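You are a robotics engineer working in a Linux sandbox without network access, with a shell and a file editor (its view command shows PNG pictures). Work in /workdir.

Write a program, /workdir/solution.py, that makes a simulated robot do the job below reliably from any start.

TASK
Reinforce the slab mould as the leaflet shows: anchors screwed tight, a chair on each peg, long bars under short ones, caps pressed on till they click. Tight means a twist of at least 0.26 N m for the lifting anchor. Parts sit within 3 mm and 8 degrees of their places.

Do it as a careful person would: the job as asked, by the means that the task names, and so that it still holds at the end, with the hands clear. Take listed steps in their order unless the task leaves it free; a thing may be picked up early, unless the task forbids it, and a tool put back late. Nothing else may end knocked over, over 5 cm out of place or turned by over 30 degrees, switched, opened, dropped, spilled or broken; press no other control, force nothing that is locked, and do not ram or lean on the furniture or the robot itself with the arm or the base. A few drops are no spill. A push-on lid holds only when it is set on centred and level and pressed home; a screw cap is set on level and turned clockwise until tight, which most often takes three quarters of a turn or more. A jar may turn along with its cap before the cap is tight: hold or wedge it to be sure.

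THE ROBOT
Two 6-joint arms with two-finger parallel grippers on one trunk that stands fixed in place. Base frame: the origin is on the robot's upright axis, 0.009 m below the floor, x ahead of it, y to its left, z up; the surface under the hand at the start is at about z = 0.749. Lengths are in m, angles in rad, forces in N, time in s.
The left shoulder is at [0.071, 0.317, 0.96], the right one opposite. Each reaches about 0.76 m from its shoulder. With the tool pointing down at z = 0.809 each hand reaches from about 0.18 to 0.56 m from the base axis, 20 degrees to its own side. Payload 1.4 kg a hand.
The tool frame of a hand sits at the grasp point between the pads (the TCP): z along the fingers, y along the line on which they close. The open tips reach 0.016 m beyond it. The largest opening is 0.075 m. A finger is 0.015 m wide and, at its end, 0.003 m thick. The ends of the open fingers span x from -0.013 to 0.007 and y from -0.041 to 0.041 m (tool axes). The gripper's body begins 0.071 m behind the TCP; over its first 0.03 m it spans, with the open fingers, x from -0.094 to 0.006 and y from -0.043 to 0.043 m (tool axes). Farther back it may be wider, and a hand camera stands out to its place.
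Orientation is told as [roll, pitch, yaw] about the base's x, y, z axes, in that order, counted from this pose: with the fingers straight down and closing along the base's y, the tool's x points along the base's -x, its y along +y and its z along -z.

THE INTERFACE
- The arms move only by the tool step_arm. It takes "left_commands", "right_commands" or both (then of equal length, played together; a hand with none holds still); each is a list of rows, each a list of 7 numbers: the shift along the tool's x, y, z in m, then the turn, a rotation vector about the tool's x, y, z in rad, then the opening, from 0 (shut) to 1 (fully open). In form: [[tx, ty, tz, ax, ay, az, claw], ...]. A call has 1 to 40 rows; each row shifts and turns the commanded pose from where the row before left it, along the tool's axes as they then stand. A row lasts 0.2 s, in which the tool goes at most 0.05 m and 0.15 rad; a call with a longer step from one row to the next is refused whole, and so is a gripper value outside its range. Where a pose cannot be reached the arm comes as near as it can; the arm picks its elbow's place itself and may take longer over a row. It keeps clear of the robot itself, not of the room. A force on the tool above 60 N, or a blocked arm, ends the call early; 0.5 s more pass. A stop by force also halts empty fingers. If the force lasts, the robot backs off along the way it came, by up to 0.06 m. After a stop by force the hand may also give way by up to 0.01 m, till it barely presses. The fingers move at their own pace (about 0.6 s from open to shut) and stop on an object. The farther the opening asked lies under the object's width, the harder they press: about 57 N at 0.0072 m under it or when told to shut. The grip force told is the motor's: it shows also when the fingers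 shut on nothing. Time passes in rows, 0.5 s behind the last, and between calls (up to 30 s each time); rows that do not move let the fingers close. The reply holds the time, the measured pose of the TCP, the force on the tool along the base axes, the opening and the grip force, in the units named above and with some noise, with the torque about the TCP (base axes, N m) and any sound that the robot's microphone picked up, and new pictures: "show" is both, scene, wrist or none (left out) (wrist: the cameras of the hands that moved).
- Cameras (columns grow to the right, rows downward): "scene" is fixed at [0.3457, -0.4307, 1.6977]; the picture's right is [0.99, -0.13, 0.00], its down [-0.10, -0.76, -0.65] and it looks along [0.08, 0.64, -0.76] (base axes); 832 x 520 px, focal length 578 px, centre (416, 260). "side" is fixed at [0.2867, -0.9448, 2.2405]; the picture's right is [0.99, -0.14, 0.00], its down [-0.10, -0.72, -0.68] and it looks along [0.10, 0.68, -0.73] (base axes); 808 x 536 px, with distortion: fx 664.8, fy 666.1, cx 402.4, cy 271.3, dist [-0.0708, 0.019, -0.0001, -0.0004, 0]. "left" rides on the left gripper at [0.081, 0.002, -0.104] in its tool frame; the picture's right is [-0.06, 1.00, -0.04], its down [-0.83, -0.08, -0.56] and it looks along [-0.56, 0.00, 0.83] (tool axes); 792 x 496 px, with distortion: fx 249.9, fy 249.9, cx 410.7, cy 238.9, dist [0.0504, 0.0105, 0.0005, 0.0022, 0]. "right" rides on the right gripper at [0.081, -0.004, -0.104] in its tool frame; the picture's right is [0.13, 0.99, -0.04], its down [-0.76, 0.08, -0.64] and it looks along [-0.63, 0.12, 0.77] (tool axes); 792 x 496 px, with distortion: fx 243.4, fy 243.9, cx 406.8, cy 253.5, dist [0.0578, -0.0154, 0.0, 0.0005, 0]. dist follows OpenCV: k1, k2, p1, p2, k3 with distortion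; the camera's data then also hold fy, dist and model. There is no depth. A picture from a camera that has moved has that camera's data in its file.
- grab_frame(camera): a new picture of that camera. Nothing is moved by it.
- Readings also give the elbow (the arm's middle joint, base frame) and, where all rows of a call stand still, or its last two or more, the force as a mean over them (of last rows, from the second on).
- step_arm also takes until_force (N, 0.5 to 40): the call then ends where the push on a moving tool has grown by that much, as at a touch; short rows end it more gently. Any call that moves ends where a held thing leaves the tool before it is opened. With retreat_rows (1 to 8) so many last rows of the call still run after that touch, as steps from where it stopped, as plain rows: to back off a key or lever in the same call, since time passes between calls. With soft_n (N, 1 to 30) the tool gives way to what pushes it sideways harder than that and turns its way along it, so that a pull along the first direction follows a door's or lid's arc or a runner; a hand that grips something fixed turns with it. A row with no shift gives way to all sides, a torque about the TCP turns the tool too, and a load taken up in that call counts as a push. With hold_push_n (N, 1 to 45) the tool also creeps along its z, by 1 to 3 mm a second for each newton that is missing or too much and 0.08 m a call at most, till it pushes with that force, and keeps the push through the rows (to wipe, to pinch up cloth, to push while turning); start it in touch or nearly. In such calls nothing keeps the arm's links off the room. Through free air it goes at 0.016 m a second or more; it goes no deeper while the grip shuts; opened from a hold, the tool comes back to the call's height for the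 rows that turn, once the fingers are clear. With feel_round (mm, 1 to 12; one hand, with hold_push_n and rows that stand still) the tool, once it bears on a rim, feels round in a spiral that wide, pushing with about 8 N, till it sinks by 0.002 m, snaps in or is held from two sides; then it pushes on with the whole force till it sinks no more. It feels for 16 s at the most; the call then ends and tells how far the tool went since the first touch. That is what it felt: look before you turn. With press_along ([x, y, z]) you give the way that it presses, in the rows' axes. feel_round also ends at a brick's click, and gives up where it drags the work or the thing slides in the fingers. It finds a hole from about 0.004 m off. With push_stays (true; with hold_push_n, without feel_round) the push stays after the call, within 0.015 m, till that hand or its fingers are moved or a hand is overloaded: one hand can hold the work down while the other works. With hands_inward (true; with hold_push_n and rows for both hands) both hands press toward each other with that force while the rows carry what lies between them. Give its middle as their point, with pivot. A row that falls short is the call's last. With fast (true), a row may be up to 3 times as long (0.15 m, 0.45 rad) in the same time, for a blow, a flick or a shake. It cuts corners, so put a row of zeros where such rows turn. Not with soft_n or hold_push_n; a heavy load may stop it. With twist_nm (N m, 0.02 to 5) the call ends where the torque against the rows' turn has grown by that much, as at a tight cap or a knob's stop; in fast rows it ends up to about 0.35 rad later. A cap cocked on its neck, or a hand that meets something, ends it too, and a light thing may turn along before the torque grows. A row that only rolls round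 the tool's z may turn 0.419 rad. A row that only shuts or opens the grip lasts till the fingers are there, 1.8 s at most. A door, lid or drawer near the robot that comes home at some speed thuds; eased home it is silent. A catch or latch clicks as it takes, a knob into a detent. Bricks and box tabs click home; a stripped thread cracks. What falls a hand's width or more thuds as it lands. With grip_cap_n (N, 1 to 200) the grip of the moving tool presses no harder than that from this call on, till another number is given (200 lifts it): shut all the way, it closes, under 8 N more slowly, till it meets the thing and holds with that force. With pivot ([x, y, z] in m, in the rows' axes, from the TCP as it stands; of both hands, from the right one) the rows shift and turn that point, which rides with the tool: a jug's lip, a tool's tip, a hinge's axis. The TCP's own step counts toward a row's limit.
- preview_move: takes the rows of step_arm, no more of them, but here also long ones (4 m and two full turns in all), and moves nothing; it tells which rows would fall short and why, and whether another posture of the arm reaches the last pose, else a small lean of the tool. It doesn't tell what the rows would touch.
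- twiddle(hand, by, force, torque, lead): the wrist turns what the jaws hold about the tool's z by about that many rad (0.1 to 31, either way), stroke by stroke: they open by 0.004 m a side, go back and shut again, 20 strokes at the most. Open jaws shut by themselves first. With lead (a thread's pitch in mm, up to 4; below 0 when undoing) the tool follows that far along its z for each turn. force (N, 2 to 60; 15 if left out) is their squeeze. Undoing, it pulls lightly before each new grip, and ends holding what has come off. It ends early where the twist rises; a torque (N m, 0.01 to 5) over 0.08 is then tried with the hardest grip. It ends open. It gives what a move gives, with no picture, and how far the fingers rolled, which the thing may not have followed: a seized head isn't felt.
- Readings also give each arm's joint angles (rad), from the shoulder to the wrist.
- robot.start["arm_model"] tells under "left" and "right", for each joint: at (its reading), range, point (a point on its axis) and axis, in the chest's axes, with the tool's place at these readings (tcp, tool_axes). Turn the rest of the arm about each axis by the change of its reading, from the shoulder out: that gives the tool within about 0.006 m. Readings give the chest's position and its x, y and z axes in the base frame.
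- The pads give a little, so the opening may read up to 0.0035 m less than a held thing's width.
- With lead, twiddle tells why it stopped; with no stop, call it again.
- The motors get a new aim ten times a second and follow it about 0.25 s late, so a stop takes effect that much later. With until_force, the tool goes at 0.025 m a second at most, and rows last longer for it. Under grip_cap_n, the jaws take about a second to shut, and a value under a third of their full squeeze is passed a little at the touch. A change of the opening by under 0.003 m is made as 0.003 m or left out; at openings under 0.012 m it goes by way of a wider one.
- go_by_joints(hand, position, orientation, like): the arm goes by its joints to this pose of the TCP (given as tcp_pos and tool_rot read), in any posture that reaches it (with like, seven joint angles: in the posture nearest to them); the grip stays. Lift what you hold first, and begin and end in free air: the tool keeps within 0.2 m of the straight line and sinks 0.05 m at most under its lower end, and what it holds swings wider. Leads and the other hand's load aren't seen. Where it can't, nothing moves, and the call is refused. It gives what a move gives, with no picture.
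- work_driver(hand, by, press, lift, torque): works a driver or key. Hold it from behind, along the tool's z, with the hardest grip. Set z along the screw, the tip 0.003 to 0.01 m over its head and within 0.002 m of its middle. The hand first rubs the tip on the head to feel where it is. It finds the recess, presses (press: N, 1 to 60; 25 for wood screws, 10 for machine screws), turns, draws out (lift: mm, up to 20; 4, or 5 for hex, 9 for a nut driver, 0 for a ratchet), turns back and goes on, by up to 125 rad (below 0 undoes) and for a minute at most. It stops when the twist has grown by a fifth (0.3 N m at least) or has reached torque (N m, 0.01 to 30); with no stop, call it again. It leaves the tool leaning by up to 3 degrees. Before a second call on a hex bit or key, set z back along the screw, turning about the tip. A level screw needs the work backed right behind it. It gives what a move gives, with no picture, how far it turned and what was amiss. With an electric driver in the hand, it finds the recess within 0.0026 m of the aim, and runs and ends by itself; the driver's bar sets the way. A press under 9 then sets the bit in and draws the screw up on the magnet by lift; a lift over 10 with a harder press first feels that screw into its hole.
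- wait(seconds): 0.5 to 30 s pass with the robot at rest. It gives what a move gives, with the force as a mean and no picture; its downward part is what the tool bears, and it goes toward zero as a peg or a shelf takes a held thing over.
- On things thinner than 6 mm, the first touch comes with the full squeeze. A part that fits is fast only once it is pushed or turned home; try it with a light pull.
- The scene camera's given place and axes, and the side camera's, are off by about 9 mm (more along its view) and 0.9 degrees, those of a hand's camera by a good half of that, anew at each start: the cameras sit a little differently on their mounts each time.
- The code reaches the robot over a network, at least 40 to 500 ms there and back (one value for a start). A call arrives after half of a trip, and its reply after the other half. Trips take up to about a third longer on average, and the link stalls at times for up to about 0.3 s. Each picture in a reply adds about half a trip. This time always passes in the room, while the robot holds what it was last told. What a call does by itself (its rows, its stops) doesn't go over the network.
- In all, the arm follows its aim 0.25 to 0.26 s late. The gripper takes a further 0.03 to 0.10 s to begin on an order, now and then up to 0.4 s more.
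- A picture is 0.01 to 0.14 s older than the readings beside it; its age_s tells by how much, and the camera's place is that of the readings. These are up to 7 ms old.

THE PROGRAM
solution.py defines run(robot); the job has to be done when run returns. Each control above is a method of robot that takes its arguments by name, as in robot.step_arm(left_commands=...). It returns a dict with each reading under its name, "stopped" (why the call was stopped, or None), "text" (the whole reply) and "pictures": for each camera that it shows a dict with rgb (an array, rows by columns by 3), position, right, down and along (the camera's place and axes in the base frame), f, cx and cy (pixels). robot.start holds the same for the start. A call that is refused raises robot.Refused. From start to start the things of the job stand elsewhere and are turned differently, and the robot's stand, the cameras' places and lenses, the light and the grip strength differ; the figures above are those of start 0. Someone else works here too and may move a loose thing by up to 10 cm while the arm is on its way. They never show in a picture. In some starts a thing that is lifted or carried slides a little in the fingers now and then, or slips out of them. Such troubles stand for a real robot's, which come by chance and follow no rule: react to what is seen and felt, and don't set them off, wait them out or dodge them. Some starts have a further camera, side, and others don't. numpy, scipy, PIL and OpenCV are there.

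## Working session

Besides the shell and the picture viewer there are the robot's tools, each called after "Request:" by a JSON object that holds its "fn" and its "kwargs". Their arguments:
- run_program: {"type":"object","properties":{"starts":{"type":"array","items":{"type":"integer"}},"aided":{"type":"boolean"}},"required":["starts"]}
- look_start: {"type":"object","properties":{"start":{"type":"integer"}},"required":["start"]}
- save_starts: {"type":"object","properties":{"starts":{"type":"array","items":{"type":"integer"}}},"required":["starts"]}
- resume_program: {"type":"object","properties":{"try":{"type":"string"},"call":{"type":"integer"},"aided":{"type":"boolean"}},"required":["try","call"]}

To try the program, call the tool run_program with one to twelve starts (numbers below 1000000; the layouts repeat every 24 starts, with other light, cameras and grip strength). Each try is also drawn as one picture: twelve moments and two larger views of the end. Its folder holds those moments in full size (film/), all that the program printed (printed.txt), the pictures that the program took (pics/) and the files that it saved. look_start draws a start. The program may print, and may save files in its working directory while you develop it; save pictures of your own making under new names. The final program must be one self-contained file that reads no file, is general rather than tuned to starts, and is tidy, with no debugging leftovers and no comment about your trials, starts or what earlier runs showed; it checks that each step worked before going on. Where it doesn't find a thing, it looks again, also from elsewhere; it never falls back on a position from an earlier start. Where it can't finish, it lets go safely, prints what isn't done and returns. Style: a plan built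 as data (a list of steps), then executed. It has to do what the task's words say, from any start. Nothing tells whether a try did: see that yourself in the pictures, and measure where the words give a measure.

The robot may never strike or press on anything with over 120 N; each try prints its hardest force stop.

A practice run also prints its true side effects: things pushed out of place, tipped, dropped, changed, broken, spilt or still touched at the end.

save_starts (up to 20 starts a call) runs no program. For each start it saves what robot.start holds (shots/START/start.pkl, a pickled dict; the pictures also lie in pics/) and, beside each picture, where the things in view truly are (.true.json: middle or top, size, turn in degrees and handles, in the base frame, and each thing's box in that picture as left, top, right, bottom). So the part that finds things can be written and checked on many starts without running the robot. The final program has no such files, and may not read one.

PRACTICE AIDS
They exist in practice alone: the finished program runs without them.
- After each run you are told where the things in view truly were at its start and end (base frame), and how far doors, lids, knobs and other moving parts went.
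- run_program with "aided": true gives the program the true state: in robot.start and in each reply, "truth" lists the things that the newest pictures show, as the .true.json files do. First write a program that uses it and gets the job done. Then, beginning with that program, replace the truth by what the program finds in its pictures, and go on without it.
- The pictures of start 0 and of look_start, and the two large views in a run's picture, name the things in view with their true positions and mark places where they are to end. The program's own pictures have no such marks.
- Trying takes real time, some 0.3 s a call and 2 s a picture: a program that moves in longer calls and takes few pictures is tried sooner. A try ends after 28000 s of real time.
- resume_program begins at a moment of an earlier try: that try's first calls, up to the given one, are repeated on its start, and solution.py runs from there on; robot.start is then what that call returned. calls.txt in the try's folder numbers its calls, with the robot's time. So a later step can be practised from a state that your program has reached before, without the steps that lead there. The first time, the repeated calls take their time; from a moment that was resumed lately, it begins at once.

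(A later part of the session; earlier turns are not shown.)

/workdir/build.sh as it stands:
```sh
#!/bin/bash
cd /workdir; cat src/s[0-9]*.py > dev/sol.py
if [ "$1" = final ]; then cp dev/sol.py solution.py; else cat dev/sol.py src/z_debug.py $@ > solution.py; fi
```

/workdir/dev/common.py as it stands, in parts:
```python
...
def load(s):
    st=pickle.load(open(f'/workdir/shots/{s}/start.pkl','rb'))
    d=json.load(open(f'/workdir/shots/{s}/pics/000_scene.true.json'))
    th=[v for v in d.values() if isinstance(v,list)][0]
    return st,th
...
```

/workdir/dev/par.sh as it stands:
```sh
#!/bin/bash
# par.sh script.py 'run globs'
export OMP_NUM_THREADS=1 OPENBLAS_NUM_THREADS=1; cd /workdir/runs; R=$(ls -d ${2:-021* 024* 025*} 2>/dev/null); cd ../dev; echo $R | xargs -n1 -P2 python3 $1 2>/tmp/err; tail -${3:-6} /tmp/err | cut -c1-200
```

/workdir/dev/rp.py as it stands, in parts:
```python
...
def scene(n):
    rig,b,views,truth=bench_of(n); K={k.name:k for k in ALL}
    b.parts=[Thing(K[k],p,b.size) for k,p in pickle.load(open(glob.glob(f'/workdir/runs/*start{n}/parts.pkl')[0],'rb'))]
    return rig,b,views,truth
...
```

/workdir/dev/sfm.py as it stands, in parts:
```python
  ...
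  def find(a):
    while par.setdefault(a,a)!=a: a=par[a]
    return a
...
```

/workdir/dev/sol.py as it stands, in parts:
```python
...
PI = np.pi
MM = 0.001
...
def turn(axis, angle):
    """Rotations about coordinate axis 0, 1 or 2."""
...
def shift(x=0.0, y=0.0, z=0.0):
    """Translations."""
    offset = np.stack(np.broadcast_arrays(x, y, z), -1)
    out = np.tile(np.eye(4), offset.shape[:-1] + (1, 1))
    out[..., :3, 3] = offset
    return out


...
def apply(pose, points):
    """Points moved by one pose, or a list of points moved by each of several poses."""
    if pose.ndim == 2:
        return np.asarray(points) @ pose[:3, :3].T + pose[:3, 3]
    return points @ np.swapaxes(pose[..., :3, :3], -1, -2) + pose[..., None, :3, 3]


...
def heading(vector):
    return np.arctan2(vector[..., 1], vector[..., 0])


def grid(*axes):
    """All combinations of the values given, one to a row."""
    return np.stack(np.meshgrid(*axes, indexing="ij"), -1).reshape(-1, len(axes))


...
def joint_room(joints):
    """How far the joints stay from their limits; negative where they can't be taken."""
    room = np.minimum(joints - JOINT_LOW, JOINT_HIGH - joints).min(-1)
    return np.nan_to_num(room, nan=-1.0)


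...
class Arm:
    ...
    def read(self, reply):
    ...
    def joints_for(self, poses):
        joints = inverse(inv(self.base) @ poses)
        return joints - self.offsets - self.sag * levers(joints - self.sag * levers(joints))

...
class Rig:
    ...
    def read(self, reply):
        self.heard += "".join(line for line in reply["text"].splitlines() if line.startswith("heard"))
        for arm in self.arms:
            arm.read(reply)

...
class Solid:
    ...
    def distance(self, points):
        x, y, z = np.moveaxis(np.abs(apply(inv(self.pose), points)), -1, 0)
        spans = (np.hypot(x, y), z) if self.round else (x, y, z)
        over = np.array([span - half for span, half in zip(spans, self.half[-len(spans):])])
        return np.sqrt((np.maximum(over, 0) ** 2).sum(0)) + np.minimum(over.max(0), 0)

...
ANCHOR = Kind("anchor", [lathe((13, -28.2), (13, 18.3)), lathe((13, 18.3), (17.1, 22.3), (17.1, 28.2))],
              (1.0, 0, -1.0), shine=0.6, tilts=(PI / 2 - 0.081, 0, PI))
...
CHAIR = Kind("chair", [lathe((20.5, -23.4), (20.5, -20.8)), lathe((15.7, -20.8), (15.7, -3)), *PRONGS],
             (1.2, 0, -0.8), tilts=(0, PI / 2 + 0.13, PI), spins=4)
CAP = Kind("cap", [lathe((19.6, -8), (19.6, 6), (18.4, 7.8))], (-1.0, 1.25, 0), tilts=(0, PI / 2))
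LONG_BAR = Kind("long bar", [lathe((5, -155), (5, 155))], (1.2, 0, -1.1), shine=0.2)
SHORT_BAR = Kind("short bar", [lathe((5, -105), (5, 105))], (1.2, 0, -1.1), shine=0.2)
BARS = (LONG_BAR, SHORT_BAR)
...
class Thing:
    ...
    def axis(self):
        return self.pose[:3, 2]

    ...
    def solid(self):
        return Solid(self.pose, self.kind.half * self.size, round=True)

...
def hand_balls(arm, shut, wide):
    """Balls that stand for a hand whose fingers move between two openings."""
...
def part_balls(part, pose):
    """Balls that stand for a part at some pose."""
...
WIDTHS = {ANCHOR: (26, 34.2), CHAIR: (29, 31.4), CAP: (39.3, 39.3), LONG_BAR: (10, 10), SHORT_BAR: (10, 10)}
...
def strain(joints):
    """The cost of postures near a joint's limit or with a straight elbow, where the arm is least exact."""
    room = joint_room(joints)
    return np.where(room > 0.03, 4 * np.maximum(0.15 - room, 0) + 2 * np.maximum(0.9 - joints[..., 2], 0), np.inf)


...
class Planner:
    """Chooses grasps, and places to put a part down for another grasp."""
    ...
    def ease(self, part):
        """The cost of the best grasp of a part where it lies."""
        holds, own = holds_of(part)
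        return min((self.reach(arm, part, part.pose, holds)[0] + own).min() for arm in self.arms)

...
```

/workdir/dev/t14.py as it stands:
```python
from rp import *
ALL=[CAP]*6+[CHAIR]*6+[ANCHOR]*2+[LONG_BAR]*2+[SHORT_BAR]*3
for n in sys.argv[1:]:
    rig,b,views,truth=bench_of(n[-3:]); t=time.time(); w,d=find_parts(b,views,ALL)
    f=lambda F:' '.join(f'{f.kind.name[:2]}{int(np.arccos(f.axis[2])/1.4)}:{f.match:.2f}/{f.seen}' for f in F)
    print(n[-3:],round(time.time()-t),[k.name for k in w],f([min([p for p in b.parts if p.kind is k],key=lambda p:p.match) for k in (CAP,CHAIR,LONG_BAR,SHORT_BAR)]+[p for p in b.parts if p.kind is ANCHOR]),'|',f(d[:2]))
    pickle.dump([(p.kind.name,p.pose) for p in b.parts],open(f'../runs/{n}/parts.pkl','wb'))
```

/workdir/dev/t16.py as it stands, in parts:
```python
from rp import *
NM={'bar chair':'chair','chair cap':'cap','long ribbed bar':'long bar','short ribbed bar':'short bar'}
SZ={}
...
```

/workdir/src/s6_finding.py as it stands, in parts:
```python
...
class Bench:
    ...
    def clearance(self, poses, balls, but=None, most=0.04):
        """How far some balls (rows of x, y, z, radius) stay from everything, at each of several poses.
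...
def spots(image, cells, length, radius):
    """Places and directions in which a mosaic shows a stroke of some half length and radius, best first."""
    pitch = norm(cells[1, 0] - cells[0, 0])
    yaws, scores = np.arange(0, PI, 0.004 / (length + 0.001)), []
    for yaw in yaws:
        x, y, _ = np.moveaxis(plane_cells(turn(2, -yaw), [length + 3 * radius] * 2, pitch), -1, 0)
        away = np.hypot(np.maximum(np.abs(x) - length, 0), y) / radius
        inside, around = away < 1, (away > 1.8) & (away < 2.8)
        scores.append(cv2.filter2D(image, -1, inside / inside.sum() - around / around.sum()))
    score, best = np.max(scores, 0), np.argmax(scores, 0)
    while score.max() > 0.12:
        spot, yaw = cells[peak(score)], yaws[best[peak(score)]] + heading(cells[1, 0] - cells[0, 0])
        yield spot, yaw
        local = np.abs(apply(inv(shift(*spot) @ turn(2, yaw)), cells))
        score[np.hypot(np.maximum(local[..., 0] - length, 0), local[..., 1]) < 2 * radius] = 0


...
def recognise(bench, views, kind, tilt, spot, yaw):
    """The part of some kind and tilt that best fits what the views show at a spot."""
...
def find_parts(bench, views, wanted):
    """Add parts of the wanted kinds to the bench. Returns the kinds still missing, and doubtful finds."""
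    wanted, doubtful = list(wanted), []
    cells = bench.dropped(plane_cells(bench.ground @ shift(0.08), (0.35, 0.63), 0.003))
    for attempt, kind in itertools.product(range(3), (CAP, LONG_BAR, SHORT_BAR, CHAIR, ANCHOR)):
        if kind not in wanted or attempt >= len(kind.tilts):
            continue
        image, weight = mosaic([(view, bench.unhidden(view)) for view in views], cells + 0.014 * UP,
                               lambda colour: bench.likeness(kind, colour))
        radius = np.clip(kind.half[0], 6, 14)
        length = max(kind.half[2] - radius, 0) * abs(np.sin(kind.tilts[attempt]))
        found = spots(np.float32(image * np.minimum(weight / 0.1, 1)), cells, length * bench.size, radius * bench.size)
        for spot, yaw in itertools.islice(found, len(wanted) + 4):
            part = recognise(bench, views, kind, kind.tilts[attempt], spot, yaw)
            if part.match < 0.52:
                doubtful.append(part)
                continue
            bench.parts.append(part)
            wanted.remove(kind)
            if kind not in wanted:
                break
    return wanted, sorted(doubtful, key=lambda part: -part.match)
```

```bash
cd /workdir; python3 - <<'E'
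p='src/s6_finding.py'; s=open(p).read()
s=s.replace('''        for spot, yaw in itertools.islice(found, len(wanted) + 4):
            part = recognise(bench, views, kind, kind.tilts[attempt], spot, yaw)
            if part.match < 0.52:
                doubtful.append(part)
                continue
            bench.parts.append(part)
            wanted.remove(kind)
            if kind not in wanted:
                break
''','''        found = [recognise(bench, views, kind, kind.tilts[attempt], *spot)
                 for spot in itertools.islice(found, min(len(wanted), 2 * wanted.count(kind)) + 4)]
        for part in sorted(found, key=lambda part: -part.match):
            if part.match < 0.52:
                doubtful.append(part)
            elif kind in wanted and all(other.solid.distance(part.middle) > 3 * MM for other in bench.parts):
                bench.parts.append(part)
                wanted.remove(kind)
''').replace("(0.35, 0.63)","(0.35, 0.6)")
open(p,'w').write(s)
E
./build.sh; cd dev; ./par.sh t14.py | grep -E "^(242|255)|\['" | cut -c1-150;  cat > t18.py <<'E'
from rp import *
for n in sys.argv[1:]:
    rig,b,views,truth=scene(n[-3:]); pl=Planner(rig.arms,b); P=b.parts; b.parts=[]
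    for p in P:
        e=pl.ease(p)
        if e>3:
            L=apply(inv(b.ground),p.middle)*1e3; pts=part_balls(p,p.pose); d=lambda S:round(min((s.distance(pts[:,:3])-pts[:,3]).min() for s in S)*1e3)
            print(n[-3:],p.kind.name,L.round().astype(int),'yaw %d'%np.degrees(heading(p.axis@b.ground[:3,:3])) if abs(p.axis[2])<.5 else '','wall',d(b.walls),'trunk',d(b.robot),'leaf',d([b.leaflet]),*['%s %.3f@%d'%(a.name[0],norm(v[:2]),np.degrees(heading(v@b.ground[:3,:3]))) for a in rig.arms for v in [p.middle-a.base[:3,3]] if norm(v[:2])<.77],round(e,1))
E
./par.sh t18.py | sort -k2,2 -s
```

```text
242 6 [] ca0:0.83/403 ch0:0.90/617 lo1:0.74/1024 sh1:0.81/785 an1:0.89/425 an1:0.88/222 | an1:0.50/140 an1:0.50/214
255 6 [] ca0:0.84/367 ch0:0.81/572 lo1:0.84/1156 sh1:0.85/1033 an1:0.85/499 an1:0.56/373 | an1:0.21/311 an1:0.18/282
260 8 ['chair'] ca0:0.85/376 ch0:0.89/409 lo1:0.78/1396 sh1:0.81/1155 an1:0.92/547 an1:0.85/539 | an1:0.42/177 an1:0.37/72
242 anchor [ 168 -107   14] yaw -142 wall 7 trunk 453 leaf 79 l 0.676@-35 r 0.643@18 inf
248 anchor [185   9  15] yaw -8 wall 15 trunk 425 leaf 52 l 0.626@-26 r 0.642@30 inf
248 anchor [-209    5   15] yaw 22 wall 37 trunk 49 leaf 440 l 0.331@-60 r 0.357@63 inf
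249 anchor [ 226 -171   16] yaw 179 wall 54 trunk 414 leaf 53 r 0.560@-11 inf
252 anchor [ -74 -228   16] yaw 162 wall 0 trunk 188 leaf 310 l 0.513@-48 r 0.377@34 inf
253 anchor [ 195 -116   16] yaw 95 wall 29 trunk 437 leaf 55 l 0.583@-15 r 0.707@38 inf
253 anchor [-204  -57   16] yaw -58 wall 28 trunk 54 leaf 437 l 0.190@-31 r 0.524@73 inf
261 anchor [ 178 -104   14] yaw -52 wall 23 trunk 469 leaf 84 l 0.710@-22 r 0.627@30 inf
240 cap [ 181 -170    9]  wall 11 trunk 457 leaf 99 l 0.578@-14 inf
242 cap [ 245 -435    8]  wall 263 trunk 573 leaf 259 r 0.697@-10 inf
241 cap [-196 -100    8]  wall 32 trunk 59 leaf 444 l 0.410@-62 r 0.272@60 inf
250 cap [-192 -108    8]  wall 38 trunk 64 leaf 402 l 0.369@-65 r 0.303@59 inf
250 cap [162 -84   8]  wall 8 trunk 387 leaf 49 l 0.595@-31 r 0.582@29 inf
254 cap [ 167 -176    8]  wall 8 trunk 399 leaf 99 l 0.679@-29 r 0.547@28 inf
255 cap [-167 -106    8]  wall 9 trunk 82 leaf 410 l 0.264@-52 r 0.457@58 inf
255 cap [-172 -176    8]  wall 14 trunk 86 leaf 416 l 0.320@-60 r 0.396@53 inf
259 cap [-165 -108    8]  wall 4 trunk 95 leaf 405 l 0.247@-49 r 0.501@52 inf
259 cap [-163   52    8]  wall 2 trunk 68 leaf 407 l 0.163@-10 r 0.637@61 inf
260 cap [ 345 -337    9]  wall 219 trunk 572 leaf 117 r 0.697@13 inf
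262 cap [ 257 -395    8]  wall 219 trunk 528 leaf 264 l 0.712@-33 r 0.720@16 inf
240 chair [241  -4  25]  wall 70 trunk 475 leaf 28 l 0.620@1 inf
240 chair [ 283 -329   25]  wall 163 trunk 595 leaf 13 l 0.729@-24 inf
243 chair [-175 -127   24]  wall 9 trunk 29 leaf 341 l 0.313@-52 r 0.355@78 inf
247 chair [-158  -16   23]  wall 2 trunk 93 leaf 403 l 0.214@4 r 0.671@65 inf
252 chair [188 -49  25]  wall 19 trunk 470 leaf 65 l 0.637@-18 r 0.694@34 inf
252 chair [ 177 -196   25]  wall 8 trunk 452 leaf 69 l 0.688@-30 r 0.613@23 inf
258 chair [ 312 -355   22]  wall 235 trunk 610 leaf 247 r 0.734@6 inf
258 chair [ 181 -128   22]  wall 31 trunk 487 leaf 77 l 0.678@-25 r 0.673@27 inf
260 chair [170  -5  25]  wall 1 trunk 481 leaf 107 l 0.643@-7 r 0.708@44 inf
242 long bar [-34 205   4] yaw 0 wall 22 trunk 117 leaf 141 l 0.355@-13 r 0.658@51 inf
251 long bar [-58 195   4] yaw 1 wall 11 trunk 95 leaf 201 l 0.331@11 r 0.736@65 inf
258 long bar [ 40 213   4] yaw 5 wall 18 trunk 232 leaf 73 l 0.473@5 inf
244 short bar [-273 -471   14] yaw 32 wall 211 trunk 43 leaf 483 l 0.709@-58 r 0.115@-67 3.4
242 short bar [ -1 443   3] yaw 171 wall 247 trunk 180 leaf 219 l 0.407@22 inf
249 short bar [349 332   4] yaw 1 wall 167 trunk 482 leaf -2 l 0.735@-17 inf
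251 short bar [ 61 437   3] yaw 7 wall 243 trunk 302 leaf 223 l 0.540@34 inf
258 short bar [360 -92  20] yaw 2 wall 130 trunk 584 leaf 0 inf
258 short bar [ 96 446   4] yaw 174 wall 259 trunk 372 leaf 113 l 0.598@28 inf
261 short bar [ 11 450   4] yaw 169 wall 252 trunk 358 leaf 322 l 0.568@30 inf
```

```bash
cd /workdir; python3 - <<'E'
import json,glob
for g in ((18,42,66),(4,28),(0,24,48)):
    for n in g:
        f=glob.glob(f'shots/{n}/**/*scene*.true.json',recursive=True)[0]; t=json.load(open(f)); t=t if isinstance(t,list) else t.get('things',t)
        print(n,[(x['centre'],x['yaw']) for x in t if x['name']=='bar chair'][:3],t[0]['size'])
p='src/s6_finding.py'; s=open(p).read()
s=s.replace("        yield spot, yaw\n","        yield score.max(), spot, yaw\n")
s=s.replace('''        found = [recognise(bench, views, kind, kind.tilts[attempt], *spot)
                 for spot in itertools.islice(found, min(len(wanted), 2 * wanted.count(kind)) + 4)]
        for part in sorted(found, key=lambda part: -part.match):
            if part.match < 0.52:
''','''        found = [(score, recognise(bench, views, kind, kind.tilts[attempt], spot, yaw))
                 for score, spot, yaw in itertools.islice(found, min(len(wanted), 2 * wanted.count(kind)) + 6)]
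        for score, part in sorted(found, key=lambda find: -find[0] / 2 - find[1].match):
            if part.match < 0.5 or part.match + score < 1.0 or part.seen < 120:
''')
open(p,'w').write(s)
E
./build.sh; cd dev; ./par.sh t14.py | grep -E "^(260|255)|\['" | cut -c1-150;  cat > t19.py <<'E'
from rp import *
SPAN={ANCHOR:(-28,28),CHAIR:(-20,21),CAP:(-8,6.5),LONG_BAR:(-150,150),SHORT_BAR:(-100,100)}
def search(pl,arm,p,seed=0):
    b=pl.bench; r=np.random.default_rng(seed); lo,hi=SPAN[p.kind]; w=WIDTHS[p.kind][1]*p.size
    balls=hand_balls(arm,w+.005,w+.005); balls[:-10,3]=0
    def ev(X):
        spin,pitch,lean,along,inset=X.T
        T0=shift(inset*MM,0,along*p.size)@turn(1,PI-pitch)@shift(z=-.008)
        L=apply(inv(T0),grid([0],[0],np.arange(lo,hi,1.))*p.size)*1e3; x,z=L[...,0],L[...,2]
        ov=((x<5.2)&(z<14.5)&(z>-20)&(x>-4.5-(16-z)*.75)).sum(1)
        T=p.pose@turn(2,spin)@shift(z=along*p.size)@turn(0,lean)@shift(z=-along*p.size)@T0; q=arm.joints_for(T)
        ok=(joint_room(q)>.03)&(q[:,2]>.35)&(ov>=4)&(np.abs(lean)<.4); c=np.full(len(X),np.inf); room=np.zeros(len(X))
        ok&=np.cumsum(ok)<1500
        if ok.any(): room[ok]=b.clearance(T[ok],balls,p,.006)*1e3
        c[ok]=(-room+3/np.maximum(ov,1)+np.abs(lean)*2+strain(q))[ok]
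        return c,room,ov,q
    S=np.array([PI,PI,.4,(hi-lo)/2+8,12]); X=r.uniform(-S,S,(20000,5))
    for i in range(9):
        c,room,ov,q=ev(X); k=np.argsort(c)[:40]; k=k[np.isfinite(c[k])]
        if len(k)==0: return None
        best=(room[k[0]].round(1),ov[k[0]],X[k[0]].round(2),q[k[0],2].round(2)); X=np.vstack([X[k],r.normal(X[r.choice(k,600)],[.15,.1,.08,4,3]*np.array(.75**i))])
    return best
if __name__=='__main__':
  for n in sys.argv[1:]:
    rig,b,views,truth=scene(n[-3:]); pl=Planner(rig.arms,b); P=b.parts; b.parts=[]
    for p in P:
        if p.kind in BARS: p.pose[2,3]=max(p.pose[2,3],b.height+5*b.size)
        if pl.ease(p)>3:
            L=apply(inv(b.ground),p.middle)*1e3; R=[(s,a.name[0]) for a in rig.arms for s in [search(pl,a,p)] if s]
            s,a=max(R,key=lambda s:s[0][0]) if R else (('none',),'')
            print(n[-3:],p.kind.name,L.round().astype(int)[:2],a,*s)
E
./par.sh t19.py | sort -k2,2 -s
```

```text
18 [([0.526, -0.126, 0.762], 60.0), ([0.4, -0.109, 0.762], -178.0), ([0.675, -0.013, 0.762], -165.0)] [0.039, 0.039, 0.044]
42 [([0.526, -0.127, 0.762], 60.0), ([0.4, -0.109, 0.762], -178.0), ([0.675, -0.013, 0.762], -165.0)] [0.039, 0.039, 0.044]
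66 [([0.526, -0.126, 0.762], 60.0), ([0.4, -0.109, 0.762], -178.0), ([0.675, -0.013, 0.762], -165.0)] [0.039, 0.039, 0.044]
4 [([0.492, -0.497, 0.774], 143.0), ([0.16, -0.451, 0.774], 67.0), ([0.268, -0.584, 0.774], -136.0)] [0.044, 0.044, 0.05]
28 [([0.492, -0.497, 0.774], 143.0), ([0.272, -0.548, 0.774], 67.0), ([0.594, -0.643, 0.774], -136.0)] [0.044, 0.044, 0.05]
0 [([0.649, 0.188, 0.774], -175.0), ([0.657, 0.005, 0.774], -113.0), ([0.645, 0.468, 0.774], 43.0)] [0.044, 0.044, 0.05]
24 [([0.649, 0.188, 0.774], -175.0), ([0.657, 0.005, 0.774], -113.0), ([0.645, 0.468, 0.774], 43.0)] [0.044, 0.044, 0.05]
48 [([0.569, 0.111, 0.774], -162.0), ([0.657, 0.005, 0.774], -113.0), ([0.645, 0.468, 0.774], 43.0)] [0.044, 0.044, 0.05]
240 8 ['cap'] ca0:0.75/374 ch0:0.85/802 lo1:0.75/1182 sh1:0.79/1181 an1:0.80/701 an1:0.81/596 | ca0:0.91/101 ca1:0.38/128
255 7 [] ca0:0.84/367 ch0:0.81/572 lo1:0.84/1156 sh1:0.85/1033 an1:0.85/499 an1:0.56/373 | an1:0.23/252 an1:0.22/330
260 9 ['chair'] ca0:0.85/376 ch0:0.89/409 lo1:0.78/1396 sh1:0.81/1155 an1:0.92/547 an1:0.85/539 | an1:0.42/177 an1:0.37/72
242 anchor [ 168 -107] l -4.4 4 [ -2.61  -0.89  -0.12 -14.42   6.54] 0.67
248 anchor [185   9] l 6.0 9 [-0.23  2.19 -0.12 15.1  -4.34] 0.88
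248 anchor [-209    5] l 6.0 14 [-3.09 -1.13 -0.1  19.13  1.18] 1.9
249 anchor [ 226 -171] r 6.0 14 [-2.82 -1.22  0.   21.13  0.99] 0.94
252 anchor [ -74 -228] l 6.0 8 [  2.87  -0.85   0.38 -19.72   4.38] 0.89
253 anchor [ 195 -116] l 1.0 6 [  3.08  -0.6   -0.04 -25.41   4.19] 0.41
253 anchor [-204  -57] l 6.0 16 [-0.09  2.1   0.25  6.8   2.05] 2.9
261 anchor [ 178 -104] r 6.0 8 [ 0.61  1.39 -0.14 25.89 -5.35] 0.73
241 cap [-196 -100] l 6.0 10 [-1.47  0.76 -0.01  4.38 -1.26] 2.31
242 cap [ 245 -435] r 6.0 7 [-0.17  0.88 -0.02  7.99 -2.05] 0.53
250 cap [-192 -108] l 5.3 7 [-1.45  0.74 -0.13  7.95 -0.62] 2.44
250 cap [162 -84] r 4.7 4 [ 0.02  0.27  0.3  10.5   2.63] 0.44
254 cap [ 167 -176] r 6.0 7 [-0.38  0.24  0.17  7.39  3.23] 0.9
255 cap [-167 -106] r 6.0 5 [ 2.96  0.21 -0.21  8.3   1.41] 1.65
255 cap [-172 -176] l 6.0 8 [-1.96 -0.7   0.    6.46  1.1 ] 1.27
259 cap [-165 -108] l 6.0 6 [ 3.18 -0.   -0.18  7.02 -5.23] 2.38
259 cap [-163   52] l -6.1 4 [ 0.04 -0.2   0.    8.81 -0.32] 2.43
260 cap [ 345 -337] r 6.0 6 [ 0.25  0.89 -0.    8.46 -1.63] 0.53
262 cap [ 257 -395] l 4.9 4 [-0.93  0.9   0.31 10.91 -1.72] 0.41
240 chair [241  -4] l 6.0 12 [-1.39  1.01  0.05  5.44 14.99] 0.9
240 chair [ 283 -329] l 6.0 8 [-0.73  1.11  0.01 19.31 -3.66] 0.71
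243 chair [-175 -127] r -3.5 8 [-0.96 -0.02 -0.01 18.9  -3.76] 1.87
247 chair [-158  -16] r 3.8 6 [ 0.5   0.96 -0.09  9.5  -7.37] 0.95
252 chair [ 177 -196] r 6.0 17 [-1.24  0.4   0.37 10.48  2.32] 0.9
252 chair [188 -49] l 6.0 7 [-1.14  0.61 -0.35 18.24  3.16] 0.59
258 chair [ 312 -355] r 6.0 9 [-0.02  1.05 -0.38 19.77 -3.27] 0.57
258 chair [ 181 -128] l 6.0 7 [-0.58  0.79 -0.31 21.83 -0.13] 0.64
260 chair [170  -5] l -4.9 14 [-0.75  0.84  0.06  5.76  8.12] 0.99
242 long bar [-34 205] r 6.0 9 [  -3.     -1.59   -0.03 -145.99    6.43] 0.51
251 long bar [-58 195] l 4.3 10 [  -0.17    1.59   -0.15 -124.48   -6.42] 2.35
258 long bar [ 40 213] l 6.0 12 [ -0.08   1.55   0.08 -24.74  -6.27] 0.99
251 short bar [ 61 437] l 6.0 13 [  0.02   1.62  -0.   -93.96  -5.1 ] 1.06
258 short bar [ 96 446] l 6.0 4 [ 3.14 -1.32  0.2  87.78  6.68] 0.81
261 short bar [ 11 450] l 6.0 6 [ 3.14 -1.39 -0.   90.77  6.34] 0.9
```

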